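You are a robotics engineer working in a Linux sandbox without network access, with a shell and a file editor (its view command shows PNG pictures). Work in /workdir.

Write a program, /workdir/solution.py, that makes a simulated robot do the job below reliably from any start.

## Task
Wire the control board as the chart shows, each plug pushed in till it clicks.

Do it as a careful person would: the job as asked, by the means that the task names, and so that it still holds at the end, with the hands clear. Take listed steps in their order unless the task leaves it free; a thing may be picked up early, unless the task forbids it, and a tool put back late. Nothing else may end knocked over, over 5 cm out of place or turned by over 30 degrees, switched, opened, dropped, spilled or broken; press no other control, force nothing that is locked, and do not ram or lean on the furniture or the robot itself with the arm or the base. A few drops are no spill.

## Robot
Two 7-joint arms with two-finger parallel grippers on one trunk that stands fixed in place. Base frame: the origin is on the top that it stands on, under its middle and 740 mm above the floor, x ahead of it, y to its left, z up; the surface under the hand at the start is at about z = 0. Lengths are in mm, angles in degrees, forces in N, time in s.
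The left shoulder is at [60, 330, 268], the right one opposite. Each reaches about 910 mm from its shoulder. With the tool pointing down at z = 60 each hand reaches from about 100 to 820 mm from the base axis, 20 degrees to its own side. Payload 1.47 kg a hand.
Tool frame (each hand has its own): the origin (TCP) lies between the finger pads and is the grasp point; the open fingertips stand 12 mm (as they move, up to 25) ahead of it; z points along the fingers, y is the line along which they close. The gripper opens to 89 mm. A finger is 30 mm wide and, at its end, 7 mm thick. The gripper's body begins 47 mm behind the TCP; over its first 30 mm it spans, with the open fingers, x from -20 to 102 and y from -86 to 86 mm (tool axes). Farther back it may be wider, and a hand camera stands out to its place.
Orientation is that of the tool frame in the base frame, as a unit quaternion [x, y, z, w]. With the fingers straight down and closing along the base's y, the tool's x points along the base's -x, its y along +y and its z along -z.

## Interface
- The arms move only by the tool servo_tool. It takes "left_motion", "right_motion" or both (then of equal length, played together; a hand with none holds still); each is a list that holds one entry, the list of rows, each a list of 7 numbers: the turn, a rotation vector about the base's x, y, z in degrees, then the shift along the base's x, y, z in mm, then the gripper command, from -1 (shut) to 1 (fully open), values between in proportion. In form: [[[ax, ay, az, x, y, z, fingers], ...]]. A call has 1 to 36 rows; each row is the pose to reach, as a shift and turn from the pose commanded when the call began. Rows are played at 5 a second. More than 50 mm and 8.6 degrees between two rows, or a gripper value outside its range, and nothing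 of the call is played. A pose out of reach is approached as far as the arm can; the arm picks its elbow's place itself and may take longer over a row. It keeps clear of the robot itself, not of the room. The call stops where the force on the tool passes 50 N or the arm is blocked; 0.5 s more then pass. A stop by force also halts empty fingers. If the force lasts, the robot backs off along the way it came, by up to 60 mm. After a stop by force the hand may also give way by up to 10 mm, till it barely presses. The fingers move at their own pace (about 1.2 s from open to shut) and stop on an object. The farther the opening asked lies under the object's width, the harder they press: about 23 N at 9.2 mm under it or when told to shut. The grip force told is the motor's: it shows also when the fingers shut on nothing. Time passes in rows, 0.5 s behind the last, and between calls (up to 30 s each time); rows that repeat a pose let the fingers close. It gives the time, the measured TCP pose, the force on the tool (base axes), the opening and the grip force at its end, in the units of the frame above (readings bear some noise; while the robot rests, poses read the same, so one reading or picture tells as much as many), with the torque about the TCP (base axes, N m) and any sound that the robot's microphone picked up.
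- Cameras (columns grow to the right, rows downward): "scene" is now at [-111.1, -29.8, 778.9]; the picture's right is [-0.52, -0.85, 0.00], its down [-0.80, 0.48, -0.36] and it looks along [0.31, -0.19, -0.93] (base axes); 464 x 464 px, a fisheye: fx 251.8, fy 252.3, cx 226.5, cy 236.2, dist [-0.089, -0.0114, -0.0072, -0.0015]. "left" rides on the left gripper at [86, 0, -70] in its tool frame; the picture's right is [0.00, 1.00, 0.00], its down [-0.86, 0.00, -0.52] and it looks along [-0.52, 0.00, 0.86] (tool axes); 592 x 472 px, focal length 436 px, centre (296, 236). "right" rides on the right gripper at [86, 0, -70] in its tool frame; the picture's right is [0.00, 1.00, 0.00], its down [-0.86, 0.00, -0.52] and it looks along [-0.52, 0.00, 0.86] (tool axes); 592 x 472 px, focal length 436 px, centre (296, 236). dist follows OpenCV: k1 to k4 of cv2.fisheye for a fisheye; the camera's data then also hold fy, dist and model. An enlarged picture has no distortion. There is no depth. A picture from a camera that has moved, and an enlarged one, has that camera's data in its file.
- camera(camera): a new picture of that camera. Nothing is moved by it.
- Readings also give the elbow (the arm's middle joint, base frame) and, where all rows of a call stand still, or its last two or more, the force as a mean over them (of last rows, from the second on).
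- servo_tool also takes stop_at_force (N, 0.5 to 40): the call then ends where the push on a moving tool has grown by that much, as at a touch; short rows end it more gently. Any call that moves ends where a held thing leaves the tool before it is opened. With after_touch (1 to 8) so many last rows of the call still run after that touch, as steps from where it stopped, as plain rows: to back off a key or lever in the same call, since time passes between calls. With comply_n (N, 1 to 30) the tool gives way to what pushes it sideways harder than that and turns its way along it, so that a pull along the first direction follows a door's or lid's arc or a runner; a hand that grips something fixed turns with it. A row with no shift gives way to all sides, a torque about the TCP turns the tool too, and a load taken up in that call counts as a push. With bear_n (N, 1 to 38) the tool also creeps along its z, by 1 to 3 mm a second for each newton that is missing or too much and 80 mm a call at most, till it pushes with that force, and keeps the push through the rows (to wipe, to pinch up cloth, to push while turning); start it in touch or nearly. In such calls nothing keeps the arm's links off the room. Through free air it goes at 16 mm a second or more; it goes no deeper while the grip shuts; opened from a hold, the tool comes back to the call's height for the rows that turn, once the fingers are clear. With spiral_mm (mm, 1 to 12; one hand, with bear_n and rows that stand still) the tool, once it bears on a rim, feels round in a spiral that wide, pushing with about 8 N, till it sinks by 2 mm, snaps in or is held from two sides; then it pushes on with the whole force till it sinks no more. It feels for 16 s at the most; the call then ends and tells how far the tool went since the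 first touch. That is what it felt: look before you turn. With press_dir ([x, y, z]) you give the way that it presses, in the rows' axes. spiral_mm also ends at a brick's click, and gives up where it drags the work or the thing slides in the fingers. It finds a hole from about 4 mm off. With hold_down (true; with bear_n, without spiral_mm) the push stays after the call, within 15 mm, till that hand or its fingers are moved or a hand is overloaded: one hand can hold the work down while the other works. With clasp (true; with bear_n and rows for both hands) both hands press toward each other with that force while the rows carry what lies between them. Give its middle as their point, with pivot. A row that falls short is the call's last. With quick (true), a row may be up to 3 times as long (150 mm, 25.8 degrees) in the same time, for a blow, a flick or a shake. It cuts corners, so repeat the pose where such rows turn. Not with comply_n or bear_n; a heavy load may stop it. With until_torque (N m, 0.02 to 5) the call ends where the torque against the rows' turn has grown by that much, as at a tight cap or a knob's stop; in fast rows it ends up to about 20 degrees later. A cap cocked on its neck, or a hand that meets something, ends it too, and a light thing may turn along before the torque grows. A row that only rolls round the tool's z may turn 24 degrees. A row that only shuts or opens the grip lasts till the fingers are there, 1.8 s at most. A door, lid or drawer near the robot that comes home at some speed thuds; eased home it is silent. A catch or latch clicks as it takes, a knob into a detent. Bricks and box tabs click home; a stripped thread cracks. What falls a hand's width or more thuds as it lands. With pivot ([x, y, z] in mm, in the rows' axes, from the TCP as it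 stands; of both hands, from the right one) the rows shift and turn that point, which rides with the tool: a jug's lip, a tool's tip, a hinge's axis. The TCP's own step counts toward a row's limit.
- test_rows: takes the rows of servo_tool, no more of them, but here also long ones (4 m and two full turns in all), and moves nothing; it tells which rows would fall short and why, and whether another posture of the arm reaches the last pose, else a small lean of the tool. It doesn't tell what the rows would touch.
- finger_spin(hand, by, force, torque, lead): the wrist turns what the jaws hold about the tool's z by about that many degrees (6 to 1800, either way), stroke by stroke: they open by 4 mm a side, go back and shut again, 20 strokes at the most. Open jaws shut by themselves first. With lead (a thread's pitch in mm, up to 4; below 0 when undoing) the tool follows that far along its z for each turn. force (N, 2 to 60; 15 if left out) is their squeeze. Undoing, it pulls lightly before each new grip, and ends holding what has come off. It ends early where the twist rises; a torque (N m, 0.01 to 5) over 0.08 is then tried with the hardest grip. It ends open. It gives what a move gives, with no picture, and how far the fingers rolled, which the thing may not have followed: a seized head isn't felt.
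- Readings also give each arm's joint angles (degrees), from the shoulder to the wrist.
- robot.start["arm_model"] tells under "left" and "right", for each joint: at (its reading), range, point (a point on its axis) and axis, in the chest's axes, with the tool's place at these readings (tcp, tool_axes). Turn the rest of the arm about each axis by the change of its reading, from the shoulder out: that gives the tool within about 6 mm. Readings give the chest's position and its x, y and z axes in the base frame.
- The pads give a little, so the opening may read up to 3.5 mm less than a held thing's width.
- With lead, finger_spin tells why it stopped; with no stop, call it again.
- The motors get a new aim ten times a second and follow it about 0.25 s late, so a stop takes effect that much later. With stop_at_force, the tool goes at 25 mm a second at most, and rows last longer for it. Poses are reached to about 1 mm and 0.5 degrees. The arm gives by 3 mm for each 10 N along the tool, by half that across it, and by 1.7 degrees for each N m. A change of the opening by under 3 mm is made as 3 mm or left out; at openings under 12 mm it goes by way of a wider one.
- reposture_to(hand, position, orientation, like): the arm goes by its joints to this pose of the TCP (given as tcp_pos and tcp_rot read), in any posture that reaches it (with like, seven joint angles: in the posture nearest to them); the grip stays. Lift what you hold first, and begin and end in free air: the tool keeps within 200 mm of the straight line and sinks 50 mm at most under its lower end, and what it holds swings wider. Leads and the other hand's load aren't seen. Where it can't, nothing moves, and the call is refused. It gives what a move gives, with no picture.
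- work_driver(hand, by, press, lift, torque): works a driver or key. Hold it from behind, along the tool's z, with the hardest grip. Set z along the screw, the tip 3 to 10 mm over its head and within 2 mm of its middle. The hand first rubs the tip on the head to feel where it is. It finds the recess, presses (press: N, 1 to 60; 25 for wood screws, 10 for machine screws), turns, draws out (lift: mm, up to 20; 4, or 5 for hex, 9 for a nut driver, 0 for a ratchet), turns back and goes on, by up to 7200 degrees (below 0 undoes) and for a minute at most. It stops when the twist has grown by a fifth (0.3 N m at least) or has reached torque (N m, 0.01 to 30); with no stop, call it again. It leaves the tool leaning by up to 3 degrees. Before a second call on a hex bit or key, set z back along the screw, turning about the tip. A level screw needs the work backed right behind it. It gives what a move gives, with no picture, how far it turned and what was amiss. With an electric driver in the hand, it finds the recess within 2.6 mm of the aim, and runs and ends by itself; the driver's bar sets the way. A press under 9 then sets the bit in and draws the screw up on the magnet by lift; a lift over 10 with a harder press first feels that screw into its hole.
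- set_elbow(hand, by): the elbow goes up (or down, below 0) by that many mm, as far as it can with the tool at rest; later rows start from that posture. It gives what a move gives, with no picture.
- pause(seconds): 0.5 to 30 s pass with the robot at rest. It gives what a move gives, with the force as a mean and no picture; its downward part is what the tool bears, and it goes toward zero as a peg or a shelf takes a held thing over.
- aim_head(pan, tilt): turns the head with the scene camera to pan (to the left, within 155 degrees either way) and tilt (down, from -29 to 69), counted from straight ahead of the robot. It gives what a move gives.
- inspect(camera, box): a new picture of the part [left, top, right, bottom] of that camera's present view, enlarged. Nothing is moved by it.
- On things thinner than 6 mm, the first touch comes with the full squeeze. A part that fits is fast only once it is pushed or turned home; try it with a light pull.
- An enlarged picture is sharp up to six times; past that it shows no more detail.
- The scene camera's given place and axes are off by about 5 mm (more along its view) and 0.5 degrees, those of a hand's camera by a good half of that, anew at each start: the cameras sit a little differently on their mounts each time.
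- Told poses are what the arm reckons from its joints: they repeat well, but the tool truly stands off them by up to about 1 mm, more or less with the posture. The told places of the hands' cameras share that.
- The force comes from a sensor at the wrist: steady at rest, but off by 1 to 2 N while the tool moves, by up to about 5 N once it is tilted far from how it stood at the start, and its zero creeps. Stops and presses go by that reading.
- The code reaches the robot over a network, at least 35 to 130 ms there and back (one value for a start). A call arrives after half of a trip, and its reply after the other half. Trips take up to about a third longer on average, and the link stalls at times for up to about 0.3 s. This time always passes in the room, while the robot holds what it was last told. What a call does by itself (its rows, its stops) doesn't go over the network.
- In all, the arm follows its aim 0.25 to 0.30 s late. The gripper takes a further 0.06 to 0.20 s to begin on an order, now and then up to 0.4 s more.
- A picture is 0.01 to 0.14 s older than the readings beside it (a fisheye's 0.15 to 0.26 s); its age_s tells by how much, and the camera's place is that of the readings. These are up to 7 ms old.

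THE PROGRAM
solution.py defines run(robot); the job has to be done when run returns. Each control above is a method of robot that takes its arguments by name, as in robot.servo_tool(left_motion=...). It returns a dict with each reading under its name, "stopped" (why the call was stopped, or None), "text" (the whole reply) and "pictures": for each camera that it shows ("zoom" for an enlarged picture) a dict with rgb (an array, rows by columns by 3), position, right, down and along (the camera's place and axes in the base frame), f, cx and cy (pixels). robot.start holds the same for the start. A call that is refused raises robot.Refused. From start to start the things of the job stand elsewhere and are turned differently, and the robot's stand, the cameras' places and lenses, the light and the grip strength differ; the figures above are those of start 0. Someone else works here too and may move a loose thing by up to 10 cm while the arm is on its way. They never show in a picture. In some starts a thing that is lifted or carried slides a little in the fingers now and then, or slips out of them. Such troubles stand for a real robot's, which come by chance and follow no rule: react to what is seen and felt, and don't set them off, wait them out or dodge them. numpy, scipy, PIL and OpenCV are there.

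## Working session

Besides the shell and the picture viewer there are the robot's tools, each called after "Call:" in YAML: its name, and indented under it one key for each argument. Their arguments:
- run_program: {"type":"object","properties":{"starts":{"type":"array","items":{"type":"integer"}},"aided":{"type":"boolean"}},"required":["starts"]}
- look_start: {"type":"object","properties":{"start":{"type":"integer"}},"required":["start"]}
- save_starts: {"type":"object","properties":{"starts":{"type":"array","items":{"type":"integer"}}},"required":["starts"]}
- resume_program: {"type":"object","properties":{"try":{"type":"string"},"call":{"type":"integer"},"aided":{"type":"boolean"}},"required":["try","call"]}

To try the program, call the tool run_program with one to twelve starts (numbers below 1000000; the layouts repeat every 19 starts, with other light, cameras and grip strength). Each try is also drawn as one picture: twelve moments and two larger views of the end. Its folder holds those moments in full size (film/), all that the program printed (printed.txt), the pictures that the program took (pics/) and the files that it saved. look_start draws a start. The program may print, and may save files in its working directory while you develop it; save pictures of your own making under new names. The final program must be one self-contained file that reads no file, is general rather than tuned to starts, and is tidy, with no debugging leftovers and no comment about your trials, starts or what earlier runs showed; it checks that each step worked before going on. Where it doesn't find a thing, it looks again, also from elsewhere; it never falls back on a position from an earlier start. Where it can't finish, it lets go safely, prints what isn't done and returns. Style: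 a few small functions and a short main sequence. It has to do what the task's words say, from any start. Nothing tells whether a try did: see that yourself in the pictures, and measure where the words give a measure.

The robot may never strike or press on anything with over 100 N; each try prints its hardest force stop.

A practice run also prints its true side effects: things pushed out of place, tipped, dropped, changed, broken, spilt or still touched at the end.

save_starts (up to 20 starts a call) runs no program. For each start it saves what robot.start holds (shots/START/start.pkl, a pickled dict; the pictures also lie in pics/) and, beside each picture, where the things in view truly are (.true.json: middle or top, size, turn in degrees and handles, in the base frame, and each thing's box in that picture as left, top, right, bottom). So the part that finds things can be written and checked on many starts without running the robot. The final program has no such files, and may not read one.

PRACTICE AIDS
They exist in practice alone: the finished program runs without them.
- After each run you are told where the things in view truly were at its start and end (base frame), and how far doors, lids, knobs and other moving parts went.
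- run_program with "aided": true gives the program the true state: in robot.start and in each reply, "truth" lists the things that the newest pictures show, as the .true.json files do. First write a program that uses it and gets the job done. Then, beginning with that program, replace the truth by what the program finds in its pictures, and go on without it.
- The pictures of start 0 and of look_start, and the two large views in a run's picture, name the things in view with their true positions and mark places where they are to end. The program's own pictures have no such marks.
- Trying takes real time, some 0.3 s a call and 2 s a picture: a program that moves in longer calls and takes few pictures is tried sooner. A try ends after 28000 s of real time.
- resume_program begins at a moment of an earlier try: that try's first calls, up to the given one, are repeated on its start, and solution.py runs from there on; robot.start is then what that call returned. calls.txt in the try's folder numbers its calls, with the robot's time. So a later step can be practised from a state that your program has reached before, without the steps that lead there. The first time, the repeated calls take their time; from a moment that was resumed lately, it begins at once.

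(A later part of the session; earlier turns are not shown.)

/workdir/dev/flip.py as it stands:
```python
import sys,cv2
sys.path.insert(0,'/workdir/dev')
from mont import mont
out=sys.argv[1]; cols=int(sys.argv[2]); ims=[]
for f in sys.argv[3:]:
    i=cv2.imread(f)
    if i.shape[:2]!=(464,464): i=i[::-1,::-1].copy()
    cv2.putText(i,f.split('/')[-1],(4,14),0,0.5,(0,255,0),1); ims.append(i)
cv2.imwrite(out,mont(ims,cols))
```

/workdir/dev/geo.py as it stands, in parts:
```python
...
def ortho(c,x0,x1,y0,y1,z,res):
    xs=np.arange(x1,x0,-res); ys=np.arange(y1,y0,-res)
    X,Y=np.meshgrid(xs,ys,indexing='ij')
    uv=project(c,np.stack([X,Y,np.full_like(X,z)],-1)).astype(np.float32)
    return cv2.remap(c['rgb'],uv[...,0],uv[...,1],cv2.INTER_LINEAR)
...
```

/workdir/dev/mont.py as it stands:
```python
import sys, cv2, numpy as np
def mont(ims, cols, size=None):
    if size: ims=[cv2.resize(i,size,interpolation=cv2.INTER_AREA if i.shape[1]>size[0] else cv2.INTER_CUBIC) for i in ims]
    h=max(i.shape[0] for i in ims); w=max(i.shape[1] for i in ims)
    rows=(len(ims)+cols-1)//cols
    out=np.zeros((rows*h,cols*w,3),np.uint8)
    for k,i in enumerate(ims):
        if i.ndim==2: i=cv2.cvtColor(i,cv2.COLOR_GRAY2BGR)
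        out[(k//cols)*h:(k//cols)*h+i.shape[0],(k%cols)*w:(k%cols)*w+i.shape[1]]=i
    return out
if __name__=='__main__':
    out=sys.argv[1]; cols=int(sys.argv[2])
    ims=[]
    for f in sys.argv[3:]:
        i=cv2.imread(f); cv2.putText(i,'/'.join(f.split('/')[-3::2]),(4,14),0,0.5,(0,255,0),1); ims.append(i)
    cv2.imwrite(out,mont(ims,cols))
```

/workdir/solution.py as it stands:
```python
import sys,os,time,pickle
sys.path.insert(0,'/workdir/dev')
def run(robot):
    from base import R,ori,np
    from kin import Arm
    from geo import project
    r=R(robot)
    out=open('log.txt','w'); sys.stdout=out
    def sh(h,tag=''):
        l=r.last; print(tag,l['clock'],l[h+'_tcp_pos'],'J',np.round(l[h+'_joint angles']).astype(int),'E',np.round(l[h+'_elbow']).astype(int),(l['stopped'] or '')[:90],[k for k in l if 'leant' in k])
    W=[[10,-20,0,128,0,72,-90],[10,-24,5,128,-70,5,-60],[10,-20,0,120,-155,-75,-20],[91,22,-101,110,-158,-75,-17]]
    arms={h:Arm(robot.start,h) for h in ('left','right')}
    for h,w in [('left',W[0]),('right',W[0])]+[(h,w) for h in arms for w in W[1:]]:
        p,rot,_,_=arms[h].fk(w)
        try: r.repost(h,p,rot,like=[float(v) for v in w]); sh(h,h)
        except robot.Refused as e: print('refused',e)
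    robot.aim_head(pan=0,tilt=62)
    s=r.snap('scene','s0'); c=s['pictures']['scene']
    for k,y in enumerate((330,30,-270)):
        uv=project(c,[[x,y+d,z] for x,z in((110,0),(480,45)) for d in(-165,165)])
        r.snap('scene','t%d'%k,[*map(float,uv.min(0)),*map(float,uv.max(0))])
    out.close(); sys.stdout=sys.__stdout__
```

Call:
run_program:
  starts: [19,20,21,22,23,24]
  aided: true

```text
start 19: the program ran to its end; ended at 22 s after 13 calls; force stops 0; side effects: none; picture: runs/009_start19/film.png
truly, at the start (base frame, mm): blue network lead middle [211.0, 183.0, 4.0]; orange lamp lead middle [214.0, 129.0, 4.0]; yellow bus lead middle [221.0, 45.0, 3.0]; yellow bus lead middle [195.0, -40.0, 3.0]; yellow bus lead middle [289.0, -88.0, 3.0]; yellow bus plug middle [347.0, -18.0, 6.0], turned -84.0 degrees; yellow bus plug middle [351.0, -60.0, 6.0], turned -84.0 degrees; yellow bus lead middle [241.0, -206.0, 3.0]; yellow bus plug middle [329.0, -189.0, 6.0], turned -93.0 degrees; yellow bus plug middle [327.0, -231.0, 6.0], turned -93.0 degrees; yellow bus lead middle [265.0, -291.0, 3.0]; yellow bus plug middle [355.0, -292.0, 6.0], turned -104.0 degrees; yellow bus plug middle [344.0, -333.0, 6.0], turned -104.0 degrees; wiring chart middle [611.0, -147.0, 133.0], turned -91.0 degrees; white middle plate middle [420.0, -520.0, 15.0], turned -80.0 degrees; left roller board middle [270.0, -515.0, 5.0], turned -90.0 degrees
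truly, at the end (base frame, mm): blue network lead middle [211.0, 183.0, 4.0]; orange lamp lead middle [214.0, 129.0, 4.0]; yellow bus lead middle [221.0, 45.0, 3.0]; yellow bus lead middle [195.0, -40.0, 3.0]; yellow bus lead middle [289.0, -88.0, 3.0]; yellow bus plug middle [351.0, -60.0, 6.0], turned -84.0 degrees; yellow bus lead middle [241.0, -206.0, 3.0]; yellow bus plug middle [329.0, -189.0, 6.0], turned -93.0 degrees; yellow bus plug middle [327.0, -231.0, 6.0], turned -93.0 degrees; yellow bus lead middle [265.0, -291.0, 3.0]; yellow bus plug middle [355.0, -292.0, 6.0], turned -104.0 degrees; yellow bus plug middle [344.0, -333.0, 6.0], turned -104.0 degrees; wiring chart middle [611.0, -147.0, 133.0], turned -91.0 degrees; red roller middle [247.0, -468.0, 18.0], turned -90.0 degrees; white middle plate middle [420.0, -520.0, 15.0], turned -80.0 degrees; left roller board middle [270.0, -515.0, 5.0], turned -90.0 degrees

start 20: the program ran to its end; ended at 21 s after 13 calls; force stops 0; side effects: none; picture: runs/009_start20/film.png
truly, at the start (base frame, mm): blue network lead middle [253.0, 290.0, 3.0]; blue network plug middle [336.0, 330.0, 6.0], turned -78.0 degrees; blue network plug middle [345.0, 289.0, 6.0], turned -78.0 degrees; orange lamp lead middle [171.0, 131.0, 3.0]; yellow bus lead middle [261.0, 121.0, 5.0]; yellow bus plug middle [346.0, 146.0, 6.0], turned -85.0 degrees; yellow bus plug middle [349.0, 104.0, 6.0], turned -85.0 degrees; yellow bus lead middle [263.0, -10.0, 3.0]; yellow bus plug middle [346.0, 22.0, 6.0], turned -80.0 degrees; yellow bus plug middle [353.0, -19.0, 6.0], turned -80.0 degrees; yellow bus lead middle [190.0, -84.0, 3.0]; yellow bus lead middle [238.0, -163.0, 3.0]; yellow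 bus plug middle [325.0, -143.0, 6.0], turned -90.0 degrees; yellow bus plug middle [325.0, -185.0, 6.0], turned -90.0 degrees; yellow bus lead middle [214.0, -238.0, 3.0]; wiring chart middle [609.0, 83.0, 133.0], turned -92.0 degrees
truly, at the end (base frame, mm): blue network lead middle [253.0, 290.0, 3.0]; blue network plug middle [336.0, 330.0, 6.0], turned -78.0 degrees; blue network plug middle [345.0, 289.0, 6.0], turned -78.0 degrees; orange lamp lead middle [171.0, 131.0, 3.0]; yellow bus lead middle [261.0, 121.0, 5.0]; yellow bus plug middle [346.0, 146.0, 6.0], turned -85.0 degrees; yellow bus plug middle [349.0, 104.0, 6.0], turned -85.0 degrees; yellow bus lead middle [263.0, -10.0, 3.0]; yellow bus plug middle [346.0, 22.0, 6.0], turned -80.0 degrees; yellow bus plug middle [353.0, -19.0, 6.0], turned -80.0 degrees; yellow bus lead middle [190.0, -84.0, 3.0]; yellow bus plug middle [279.0, -85.0, 6.0], turned -77.0 degrees; yellow bus lead middle [238.0, -163.0, 3.0]; yellow bus plug middle [325.0, -143.0, 6.0], turned -90.0 degrees; yellow bus plug middle [325.0, -185.0, 6.0], turned -90.0 degrees; yellow bus lead middle [214.0, -238.0, 3.0]

start 21: the program ran to its end; ended at 24 s after 13 calls; force stops 0; side effects: none; picture: runs/009_start21/film.png
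truly, at the start (base frame, mm): yellow bus lead middle [231.0, 173.0, 3.0]; yellow bus lead middle [317.0, 19.0, 3.0]; yellow bus lead middle [276.0, -68.0, 3.0]; yellow bus lead middle [212.0, -169.0, 3.0]; wiring chart middle [664.0, 137.0, 133.0], turned -87.0 degrees; white middle plate middle [470.0, -370.0, 15.0], turned -80.0 degrees; red roller middle [345.0, -318.0, 18.0], turned -90.0 degrees; red roller middle [297.0, -318.0, 18.0], turned -90.0 degrees; red roller middle [345.0, -366.0, 18.0], turned -90.0 degrees
truly, at the end (base frame, mm): blue network lead middle [289.0, 364.0, 3.0]; orange lamp lead middle [248.0, 289.0, 3.0]; yellow bus lead middle [231.0, 173.0, 3.0]; yellow bus lead middle [315.0, 120.0, 3.0]; yellow bus lead middle [317.0, 19.0, 3.0]; yellow bus lead middle [276.0, -68.0, 3.0]; yellow bus plug middle [364.0, -87.0, 6.0], turned -88.0 degrees; yellow bus lead middle [212.0, -169.0, 3.0]; yellow bus plug middle [293.0, -130.0, 6.0], turned -77.0 degrees; yellow bus plug middle [302.0, -171.0, 6.0], turned -77.0 degrees; red roller middle [345.0, -318.0, 18.0], turned -90.0 degrees; red roller middle [345.0, -366.0, 18.0], turned -90.0 degrees; red roller middle [297.0, -318.0, 18.0], turned -90.0 degrees; red roller middle [297.0, -366.0, 18.0], turned -90.0 degrees; left roller board middle [320.0, -365.0, 5.0], turned -90.0 degrees; white middle plate middle [470.0, -370.0, 15.0], turned -80.0 degrees

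start 22: the program ran to its end; ended at 21 s after 13 calls; force stops 0; side effects: none; picture: runs/009_start22/film.png
truly, at the start (base frame, mm): blue network lead middle [309.0, 198.0, 3.0]; blue network plug middle [397.0, 223.0, 6.0], turned -88.0 degrees; blue network plug middle [399.0, 181.0, 6.0], turned -88.0 degrees; orange lamp lead middle [248.0, 127.0, 3.0]; yellow bus lead middle [252.0, 37.0, 3.0]; yellow bus plug middle [339.0, 15.0, 6.0], turned -91.0 degrees; yellow bus lead middle [268.0, -38.0, 3.0]; yellow bus plug middle [356.0, -22.0, 6.0], turned -93.0 degrees; yellow bus plug middle [354.0, -64.0, 6.0], turned -93.0 degrees; yellow bus lead middle [303.0, -123.0, 3.0]; yellow bus plug middle [392.0, -107.0, 6.0], turned -94.0 degrees; yellow bus plug middle [389.0, -149.0, 6.0], turned -93.0 degrees; yellow bus lead middle [233.0, -157.0, 4.0]; yellow bus lead middle [272.0, -246.0, 3.0]; yellow bus plug middle [354.0, -209.0, 6.0], turned -79.0 degrees; yellow bus plug middle [362.0, -250.0, 6.0], turned -79.0 degrees
truly, at the end (base frame, mm): blue network lead middle [309.0, 198.0, 3.0]; blue network plug middle [397.0, 223.0, 6.0], turned -88.0 degrees; blue network plug middle [399.0, 181.0, 6.0], turned -88.0 degrees; orange lamp lead middle [248.0, 127.0, 3.0]; yellow bus lead middle [252.0, 37.0, 3.0]; yellow bus lead middle [268.0, -38.0, 3.0]; yellow bus plug middle [356.0, -22.0, 6.0], turned -93.0 degrees; yellow bus plug middle [354.0, -64.0, 6.0], turned -93.0 degrees; yellow bus lead middle [303.0, -123.0, 3.0]; yellow bus plug middle [392.0, -107.0, 6.0], turned -94.0 degrees; yellow bus plug middle [389.0, -149.0, 6.0], turned -93.0 degrees; yellow bus lead middle [233.0, -157.0, 4.0]; yellow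 bus plug middle [318.0, -130.0, 7.0], turned -86.0 degrees; yellow bus plug middle [322.0, -174.0, 6.0], turned -87.0 degrees; yellow bus lead middle [272.0, -246.0, 3.0]; yellow bus plug middle [354.0, -209.0, 6.0], turned -79.0 degrees

start 23: the program ran to its end; ended at 25 s after 13 calls; force stops 0; side effects: none; picture: runs/009_start23/film.png
truly, at the start (base frame, mm): blue network plug middle [383.0, 381.0, 6.0], turned -89.0 degrees; blue network plug middle [384.0, 339.0, 6.0], turned -89.0 degrees; orange lamp lead middle [308.0, 230.0, 4.0]; orange lamp plug middle [399.0, 243.0, 6.0], turned -94.0 degrees; orange lamp plug middle [392.0, 213.0, 6.0], turned -87.0 degrees; yellow bus lead middle [281.0, 175.0, 5.0]; yellow bus lead middle [285.0, 13.0, 3.0]; yellow bus plug middle [374.0, 36.0, 6.0], turned -58.0 degrees; yellow bus lead middle [276.0, -29.0, 9.0]; yellow bus lead middle [206.0, -56.0, 4.0]; yellow bus lead middle [232.0, -184.0, 3.0]; yellow bus plug middle [320.0, -167.0, 6.0], turned -92.0 degrees; yellow bus plug middle [319.0, -209.0, 6.0], turned -92.0 degrees; wiring chart middle [669.0, 66.0, 133.0], turned -88.0 degrees; red roller middle [345.0, -368.0, 18.0], turned -90.0 degrees; red roller middle [297.0, -368.0, 18.0], turned -90.0 degrees
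truly, at the end (base frame, mm): blue network lead middle [294.0, 358.0, 3.0]; blue network plug middle [383.0, 381.0, 6.0], turned -89.0 degrees; blue network plug middle [384.0, 339.0, 6.0], turned -89.0 degrees; orange lamp lead middle [308.0, 230.0, 4.0]; orange lamp plug middle [399.0, 243.0, 6.0], turned -94.0 degrees; orange lamp plug middle [392.0, 213.0, 6.0], turned -87.0 degrees; yellow bus lead middle [281.0, 175.0, 5.0]; yellow bus lead middle [285.0, 13.0, 3.0]; yellow bus lead middle [276.0, -29.0, 9.0]; yellow bus lead middle [206.0, -56.0, 4.0]; yellow bus lead middle [232.0, -184.0, 3.0]; yellow bus plug middle [320.0, -167.0, 6.0], turned -92.0 degrees; yellow bus plug middle [319.0, -209.0, 6.0], turned -92.0 degrees; red roller middle [345.0, -368.0, 18.0], turned -90.0 degrees; red roller middle [297.0, -368.0, 18.0], turned -90.0 degrees; red roller middle [345.0, -416.0, 18.0], turned -90.0 degrees

start 24: the program ran to its end; ended at 20 s after 13 calls; force stops 0; side effects: none; picture: runs/009_start24/film.png
truly, at the start (base frame, mm): blue network lead middle [299.0, 275.0, 3.0]; blue network plug middle [391.0, 280.0, 6.0], turned -100.0 degrees; blue network plug middle [384.0, 239.0, 6.0], turned -100.0 degrees; orange lamp lead middle [263.0, 157.0, 3.0]; orange lamp plug middle [353.0, 152.0, 6.0], turned -106.0 degrees; orange lamp plug middle [341.0, 112.0, 6.0], turned -106.0 degrees; yellow bus lead middle [262.0, 25.0, 3.0]; yellow bus plug middle [342.0, 66.0, 6.0], turned -76.0 degrees; yellow bus plug middle [352.0, 25.0, 6.0], turned -76.0 degrees; yellow bus lead middle [307.0, -45.0, 5.0]; yellow bus plug middle [394.0, -13.0, 6.0], turned -82.0 degrees; yellow bus plug middle [393.0, -56.0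, 6.0], turned -83.0 degrees; yellow bus lead middle [247.0, -93.0, 4.0]; yellow bus plug middle [333.0, -105.0, 7.0], turned -117.0 degrees; yellow bus plug middle [322.0, -146.0, 6.0], turned -110.0 degrees; yellow bus lead middle [319.0, -186.0, 3.0]
truly, at the end (base frame, mm): blue network lead middle [299.0, 275.0, 3.0]; blue network plug middle [391.0, 280.0, 6.0], turned -100.0 degrees; blue network plug middle [384.0, 239.0, 6.0], turned -100.0 degrees; orange lamp lead middle [263.0, 157.0, 3.0]; orange lamp plug middle [353.0, 152.0, 6.0], turned -106.0 degrees; orange lamp plug middle [341.0, 112.0, 6.0], turned -106.0 degrees; yellow bus lead middle [262.0, 25.0, 3.0]; yellow bus plug middle [342.0, 66.0, 6.0], turned -76.0 degrees; yellow bus plug middle [352.0, 25.0, 6.0], turned -76.0 degrees; yellow bus lead middle [307.0, -45.0, 5.0]; yellow bus plug middle [394.0, -13.0, 6.0], turned -82.0 degrees; yellow bus plug middle [393.0, -56.0, 6.0], turned -83.0 degrees; yellow bus lead middle [247.0, -93.0, 4.0]; yellow bus plug middle [333.0, -105.0, 7.0], turned -117.0 degrees; yellow bus plug middle [322.0, -146.0, 6.0], turned -110.0 degrees; yellow bus lead middle [319.0, -186.0, 3.0]
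```

```bash
cd /workdir; cat runs/009_start21/log.txt; cat > dev/v1.py <<'EOF'
import sys,pickle; sys.path.insert(0,'/workdir/dev')
from geo import *; from mont import mont
ims=[]
for s in range(19,25):
    out=None
    for k in range(3):
        c=pickle.load(open(f'runs/009_start{s}/t{k}.pkl','rb'))['pictures']['zoom']
        o=ortho(c,110,520,-400,480,6,1.0)
        if out is None: out=o; print(c['f'],c['rgb'].shape,c['cx'],c['cy'])
        else:
            j=(480-180,480+120)[k-1]; out[:,j:]=o[:,j:]
    ims.append(out[...,::-1])
cv2.imwrite('dev/v.png',mont(ims,2))
EOF
python3 dev/v1.py
```

```text
left 5.4 [429.5, 264.8, 282.3] J [ 11 -20   0 128   0  72 -90] E [ 10 340 561]  []
right 7.4 [429.1, -265.0, 282.4] J [ 11 -20   0 128   0  72 -90] E [  11 -340  561]  []
left 9.7 [557.9, 139.0, 503.6] J [ 10 -24   6 128 -69   5 -61] E [-12 337 557]  []
left 12.1 [287.7, 179.4, 349.6] J [   8  -20    1  120 -154  -75  -21] E [  8 337 561]  []
left 15.0 [382.3, 281.2, 279.8] J [  90   23 -101  110 -157  -76  -19] E [111 223 541]  []
right 17.2 [557.5, -139.7, 503.6] J [ 10 -24   5 128 -69   5 -61] E [ -11 -337  557]  []
right 19.6 [287.5, -179.6, 349.6] J [   8  -20    1  120 -154  -75  -21] E [   8 -336  561]  []
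right 22.5 [382.1, -281.5, 279.5] J [  90   23 -102  110 -157  -75  -19] E [ 111 -223  541]  []
994.4 (464, 464, 3) 633.7 196.1
995.7 (464, 464, 3) 632.8 193.4
994.4 (464, 464, 3) 633.4 195.5
995.7 (464, 464, 3) 632.8 195.7
994.4 (464, 464, 3) 632.3 193.1
994.4 (464, 464, 3) 633.7 193.1
```

View /workdir/dev/v.png

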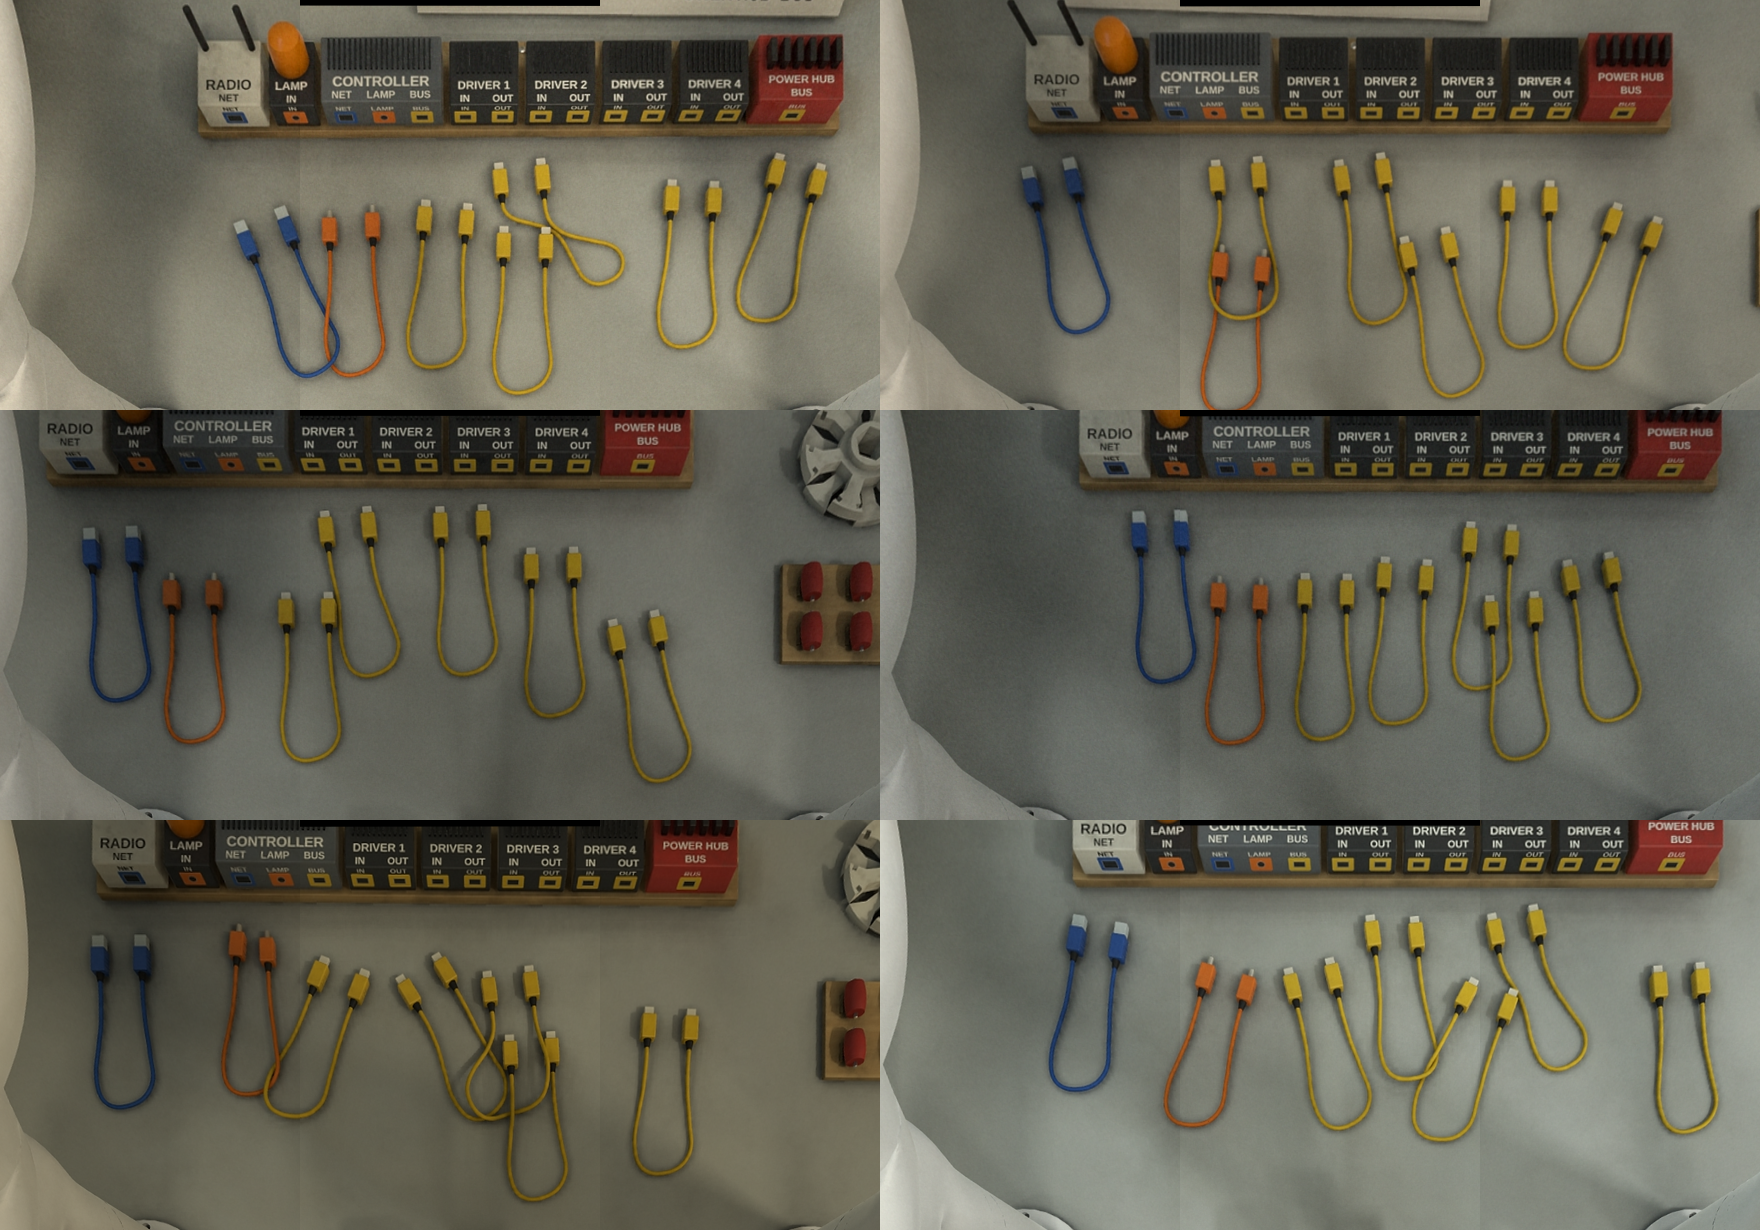

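```bash
cd /workdir; ls runs/005_start0/pics runs/006_start0/pics runs/007_start0/pics | grep png | tr '\n' ' '; cat runs/007_start0/solution.py | head -60; cat runs/007_start0/log.txt | head -30 | cut -c1-200
```

```text
000_left.png 000_right.png 000_scene.png 006_right.png 007_zoom.png 009_right.png 010_zoom.png 012_right.png 013_zoom.png 016_right.png 017_zoom.png 022_right.png 023_zoom.png 025_right.png 026_zoom.png 028_right.png 029_zoom.png 032_right.png 033_zoom.png 037_right.png 038_zoom.png 041_right.png 042_zoom.png 044_right.png 045_zoom.png 047_right.png 048_zoom.png 000_left.png 000_right.png 000_scene.png 003_right.png 008_right.png 010_right.png 013_right.png 015_right.png 016_zoom.png 040_right.png 041_zoom.png 047_right.png 000_left.png 000_right.png 000_scene.png 078_right.png 082_right.png 099_right.png import sys,os,time
sys.path.insert(0,'/workdir/dev')
def run(robot):
    from base import R,ori,np
    r=R(robot); h='right'
    out=open('log.txt','w'); sys.stdout=out
    def tr(tag):
        x=r.snap(h,tag); p=r.pose(h)[0]
        t=min((t for t in x['truth'] if 'plug' in t['name']),key=lambda t:np.linalg.norm(np.array(t['centre'])-p))
        print('   truth',tag,t['centre'],t['yaw'],t['tilt'],t['foot_top_z'])
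    def sh(tag):
        l=r.last; print(tag,l['clock'],l[h+'_tcp_pos'],l[h+'_contact_force'],l[h+'_finger_gap'],(l['stopped'] or '')[:60],l.get('heard'))
    def G(w): return 2*w/89-1
    r.go('left',[470,330,300],ori(0,0))
    P=np.array([329,-189.]); yaw=-3; d=np.array([np.cos(np.radians(yaw)),np.sin(np.radians(yaw))])
    Q=P-d*5
    r.go(h,[*Q,70],ori(yaw,0),g=G(28),hold=4)
    r.go(h,[*Q,27.5],hold=1)
    r.go(h,r.cmd[h][0],g=-1,hold=4); sh('shut')
    r.go(h,[*Q,60],hold=1)
    pre=np.array([370,-203.1,49.0])
    for dy,dz in [(0,0)]+[(a,0) for a in (1,1.5,2,2.5,3,-1,-1.5,-2,-2.5)]+[(0,a) for a in (1,1.5,2,2.5,3,-1,-1.5,-2,-2.5)]:
        r.go(h,pre+[0,dy,dz],ori(0,0),hold=1); a=r.last[h+'_tcp_pos']
        r.go(h,pre+[11,dy,dz],step=1.5,stop_at_force=7); sh(f'{dy} {dz} {a}')
        r.go(h,pre+[0,dy,dz],step=5)
    tr('a')
    r.go(h,pre+[2,3,2.5],hold=1)
    r.last=robot.servo_tool(right_motion=[[[0,0,0,0,0,0,-1]]*3],bear_n=20,spiral_mm=5,press_dir=[1,0,0]); print(r.last['text']); r.cmd[h]=r.pose(h)
    tr('b')
    for k in range(14):
        r.go(h,r.cmd[h][0]-[1.5,0,0],hold=1); sh('pull')
    tr('c')
    out.close(); sys.stdout=sys.__stdout__
shut 7.9 [324.0, -188.8, 28.1] [0.4, 0.3, 0.8] 13.9  None
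0 0 [370.0, -203.4, 48.8] 12.2 [376.4, -203.0, 49.1] [-1.3, 0.0, 0.8] 13.9 stopped in row 8 (right hand): the force on the tool changed None
1 0 [370.8, -202.7, 48.7] 15.9 [374.7, -201.8, 49.1] [-0.1, 0.7, 0.7] 13.9 stopped in row 6 (right hand): the force on the tool changed None
1.5 0 [369.9, -202.5, 48.6] 19.5 [375.1, -201.4, 49.1] [-0.6, 0.4, 1.0] 13.9 stopped in row 6 (right hand): the force on the tool changed None
2 0 [369.7, -202.0, 49.1] 23.3 [375.0, -201.6, 48.9] [-0.1, 0.3, 1.2] 13.9 stopped in row 6 (right hand): the force on the tool changed None
2.5 0 [369.8, -201.3, 48.6] 27.5 [375.4, -200.9, 48.7] [-1.2, 0.1, 0.2] 13.9 stopped in row 8 (right hand): the force on the tool changed None
3 0 [370.2, -200.4, 49.1] 31.5 [375.7, -200.0, 48.6] [-0.3, 0.3, -0.3] 13.9 stopped in row 8 (right hand): the force on the tool changed None
-1 0 [369.7, -203.8, 49.6] 35.8 [376.3, -203.6, 48.9] [-1.8, 0.0, 0.8] 13.9 stopped in row 8 (right hand): the force on the tool changed None
-1.5 0 [369.7, -205.0, 50.0] 39.9 [375.3, -205.4, 48.8] [-1.0, 0.3, 0.3] 13.9 stopped in row 8 (right hand): the force on the tool changed None
-2 0 [370.0, -205.1, 50.0] 43.9 [375.3, -205.1, 49.0] [-0.6, 0.2, 0.1] 13.9 stopped in row 8 (right hand): the force on the tool changed None
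-2.5 0 [369.9, -204.6, 50.0] 48.1 [375.6, -205.6, 49.2] [-0.7, -0.1, -0.4] 13.9 stopped in row 8 (right hand): the force on the tool changed None
0 1 [370.4, -202.9, 50.4] 52.6 [376.5, -203.1, 49.6] [-1.7, 0.3, -3.0] 13.9 stopped in row 8 (right hand): the force on the tool changed None
0 1.5 [370.9, -203.0, 51.5] 56.9 [376.3, -203.5, 50.1] [-0.9, 0.7, -3.9] 13.9 stopped in row 8 (right hand): the force on the tool changed None
0 2 [371.4, -202.4, 52.7] 60.7 [374.7, -202.4, 52.1] [-0.3, 0.2, -0.5] 13.9 stopped in row 6 (right hand): the force on the tool changed None
0 2.5 [370.5, -203.4, 51.4] 64.6 [377.2, -203.0, 51.3] [-2.0, 0.5, 0.6] 13.9 stopped in row 8 (right hand): the force on the tool changed None
0 3 [370.2, -203.3, 51.9] 68.7 [377.7, -203.0, 51.5] [-6.7, 0.2, 0.9] 13.9  None
0 -1 [369.9, -203.2, 48.9] 73.1 [376.1, -203.1, 48.0] [-0.8, 0.3, 0.0] 13.9 stopped in row 7 (right hand): the force on the tool changed None
0 -1.5 [369.7, -203.3, 47.7] 77.3 [376.0, -203.7, 47.9] [-0.7, 0.3, -0.2] 13.9 stopped in row 8 (right hand): the force on the tool changed None
0 -2 [370.4, -202.5, 47.3] 81.3 [375.8, -202.6, 46.7] [-0.8, 0.1, 0.8] 13.9 stopped in row 7 (right hand): the force on the tool changed None
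0 -2.5 [370.3, -203.3, 46.9] 85.5 [376.1, -203.3, 46.3] [-1.0, 0.6, -0.1] 13.9 stopped in row 8 (right hand): the force on the tool changed None
   truth a [374.0, -203.0, 25.0] -90.0 84 [17.0, 33.0]
clock: 96.2
left_tcp_pos: [469.7, 330.1, 300.1]
left_tcp_rot: [0.0, 1.0, -0.002, -0.001]
left_contact_force: [-0.4, 0.3, 0.0]
left_mean force: [-0.34, 0.2, 0.08]
left_wrist_torque: [-0.04, -0.06, 0.0]
left_finger_gap: 88.7
left_gripper_force: 0.0
left_joint angles: [29.8, -15.1, -26.5, 119.0, -6.7, 74.7, -174.1]
```

```bash
cd /workdir; p=runs/005_start0/pics; python3 dev/flip.py dev/v.png 3 $p/006_right.png $p/009_right.png $p/010_zoom.png $p/016_right.png $p/017_zoom.png $p/026_zoom.png; grep -n "snap\|r.go" runs/005_start0/solution.py | head -40
```

```text
6:    r.go('left',[470,330,300],ori(0,0))
7:    r.go('right',[340,-250,200],ori(0,0)); 
10:        r.go('right',[P[0],P[1],90],ori(0,0))
12:            r.go('right',[P[0]+dx,P[1]+dy,z],ori(yaw,pitch),hold=1)
13:            c=r.snap('right','c%02d'%k)['pictures']['right']
16:            r.snap('right','z%02d'%k,[int(u-120),int(v-96),int(u+120),int(v+96)])
18:        r.go('right',[P[0],P[1],90],ori(0,0))
```

View /workdir/dev/v.png

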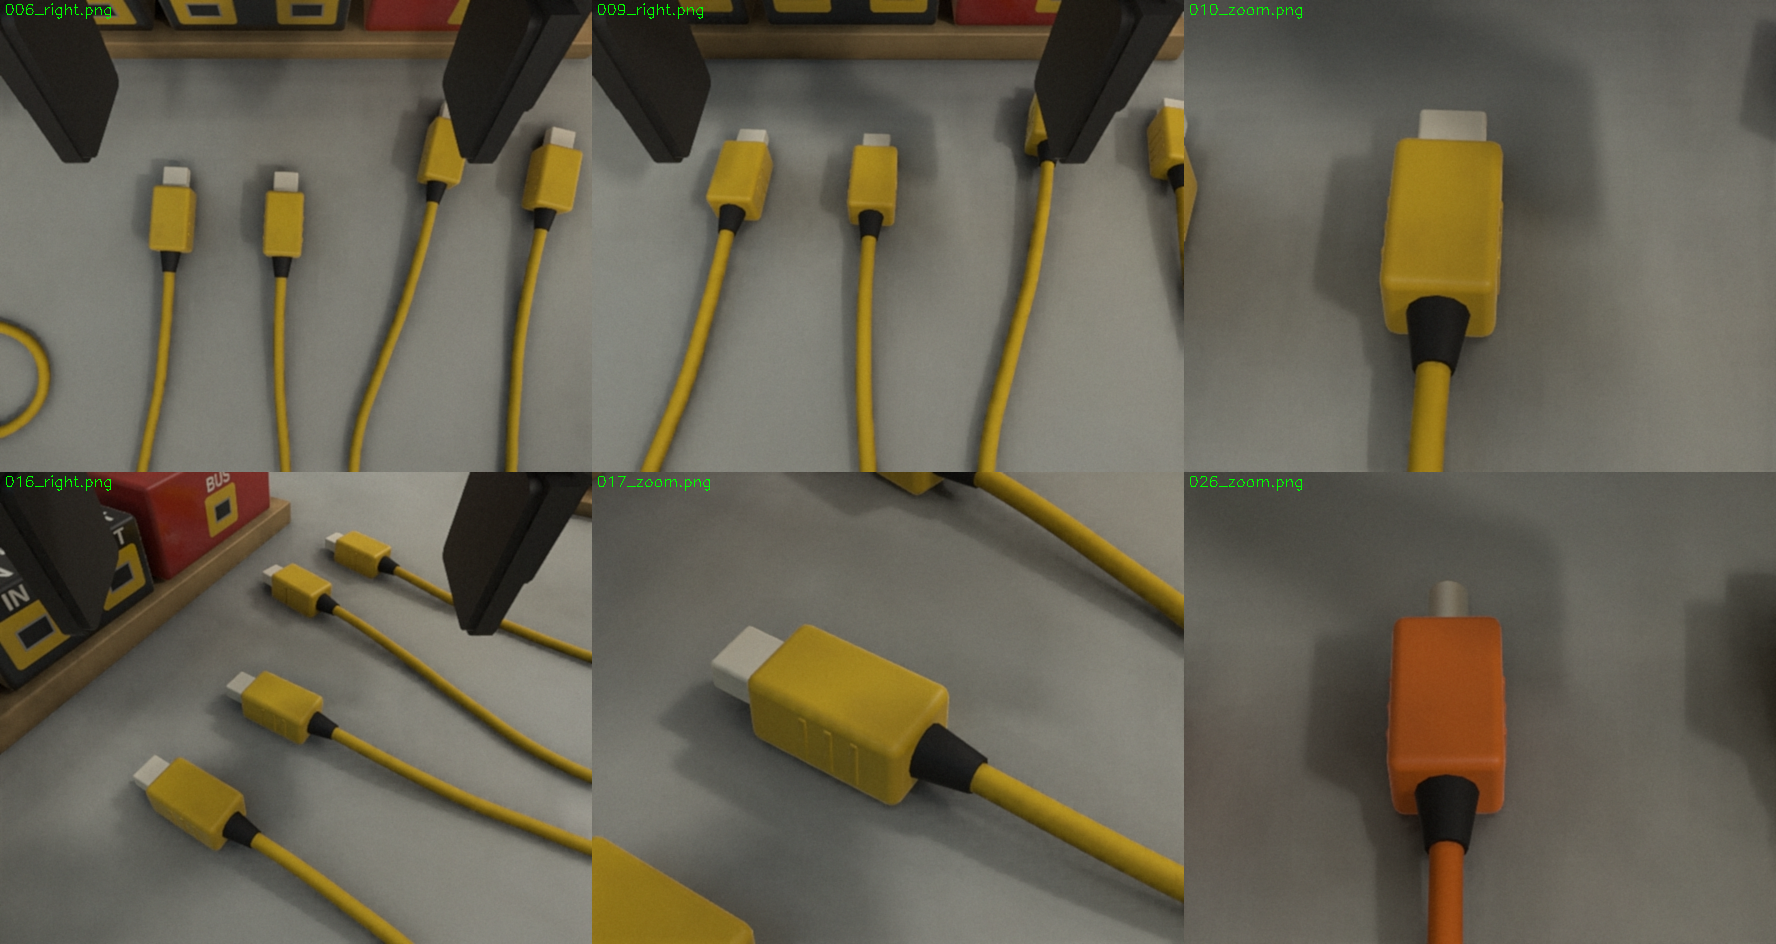

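```bash
cd /workdir; p=runs/006_start0/pics; python3 dev/flip.py dev/v.png 3 $p/008_right.png $p/010_right.png $p/015_right.png $p/016_zoom.png $p/041_zoom.png $p/047_right.png; cat $p/016_zoom.json
```

```text
{"position": [278.6, -203.7, 121.1], "right": [0.0034, 1.0, 0.0056], "down": [0.8569, -0.0057, 0.5155], "along": [0.5155, 0.0031, -0.8569], "f": 1211.5, "cx": 296.0, "cy": -149.9, "age_s": 0.031}
```

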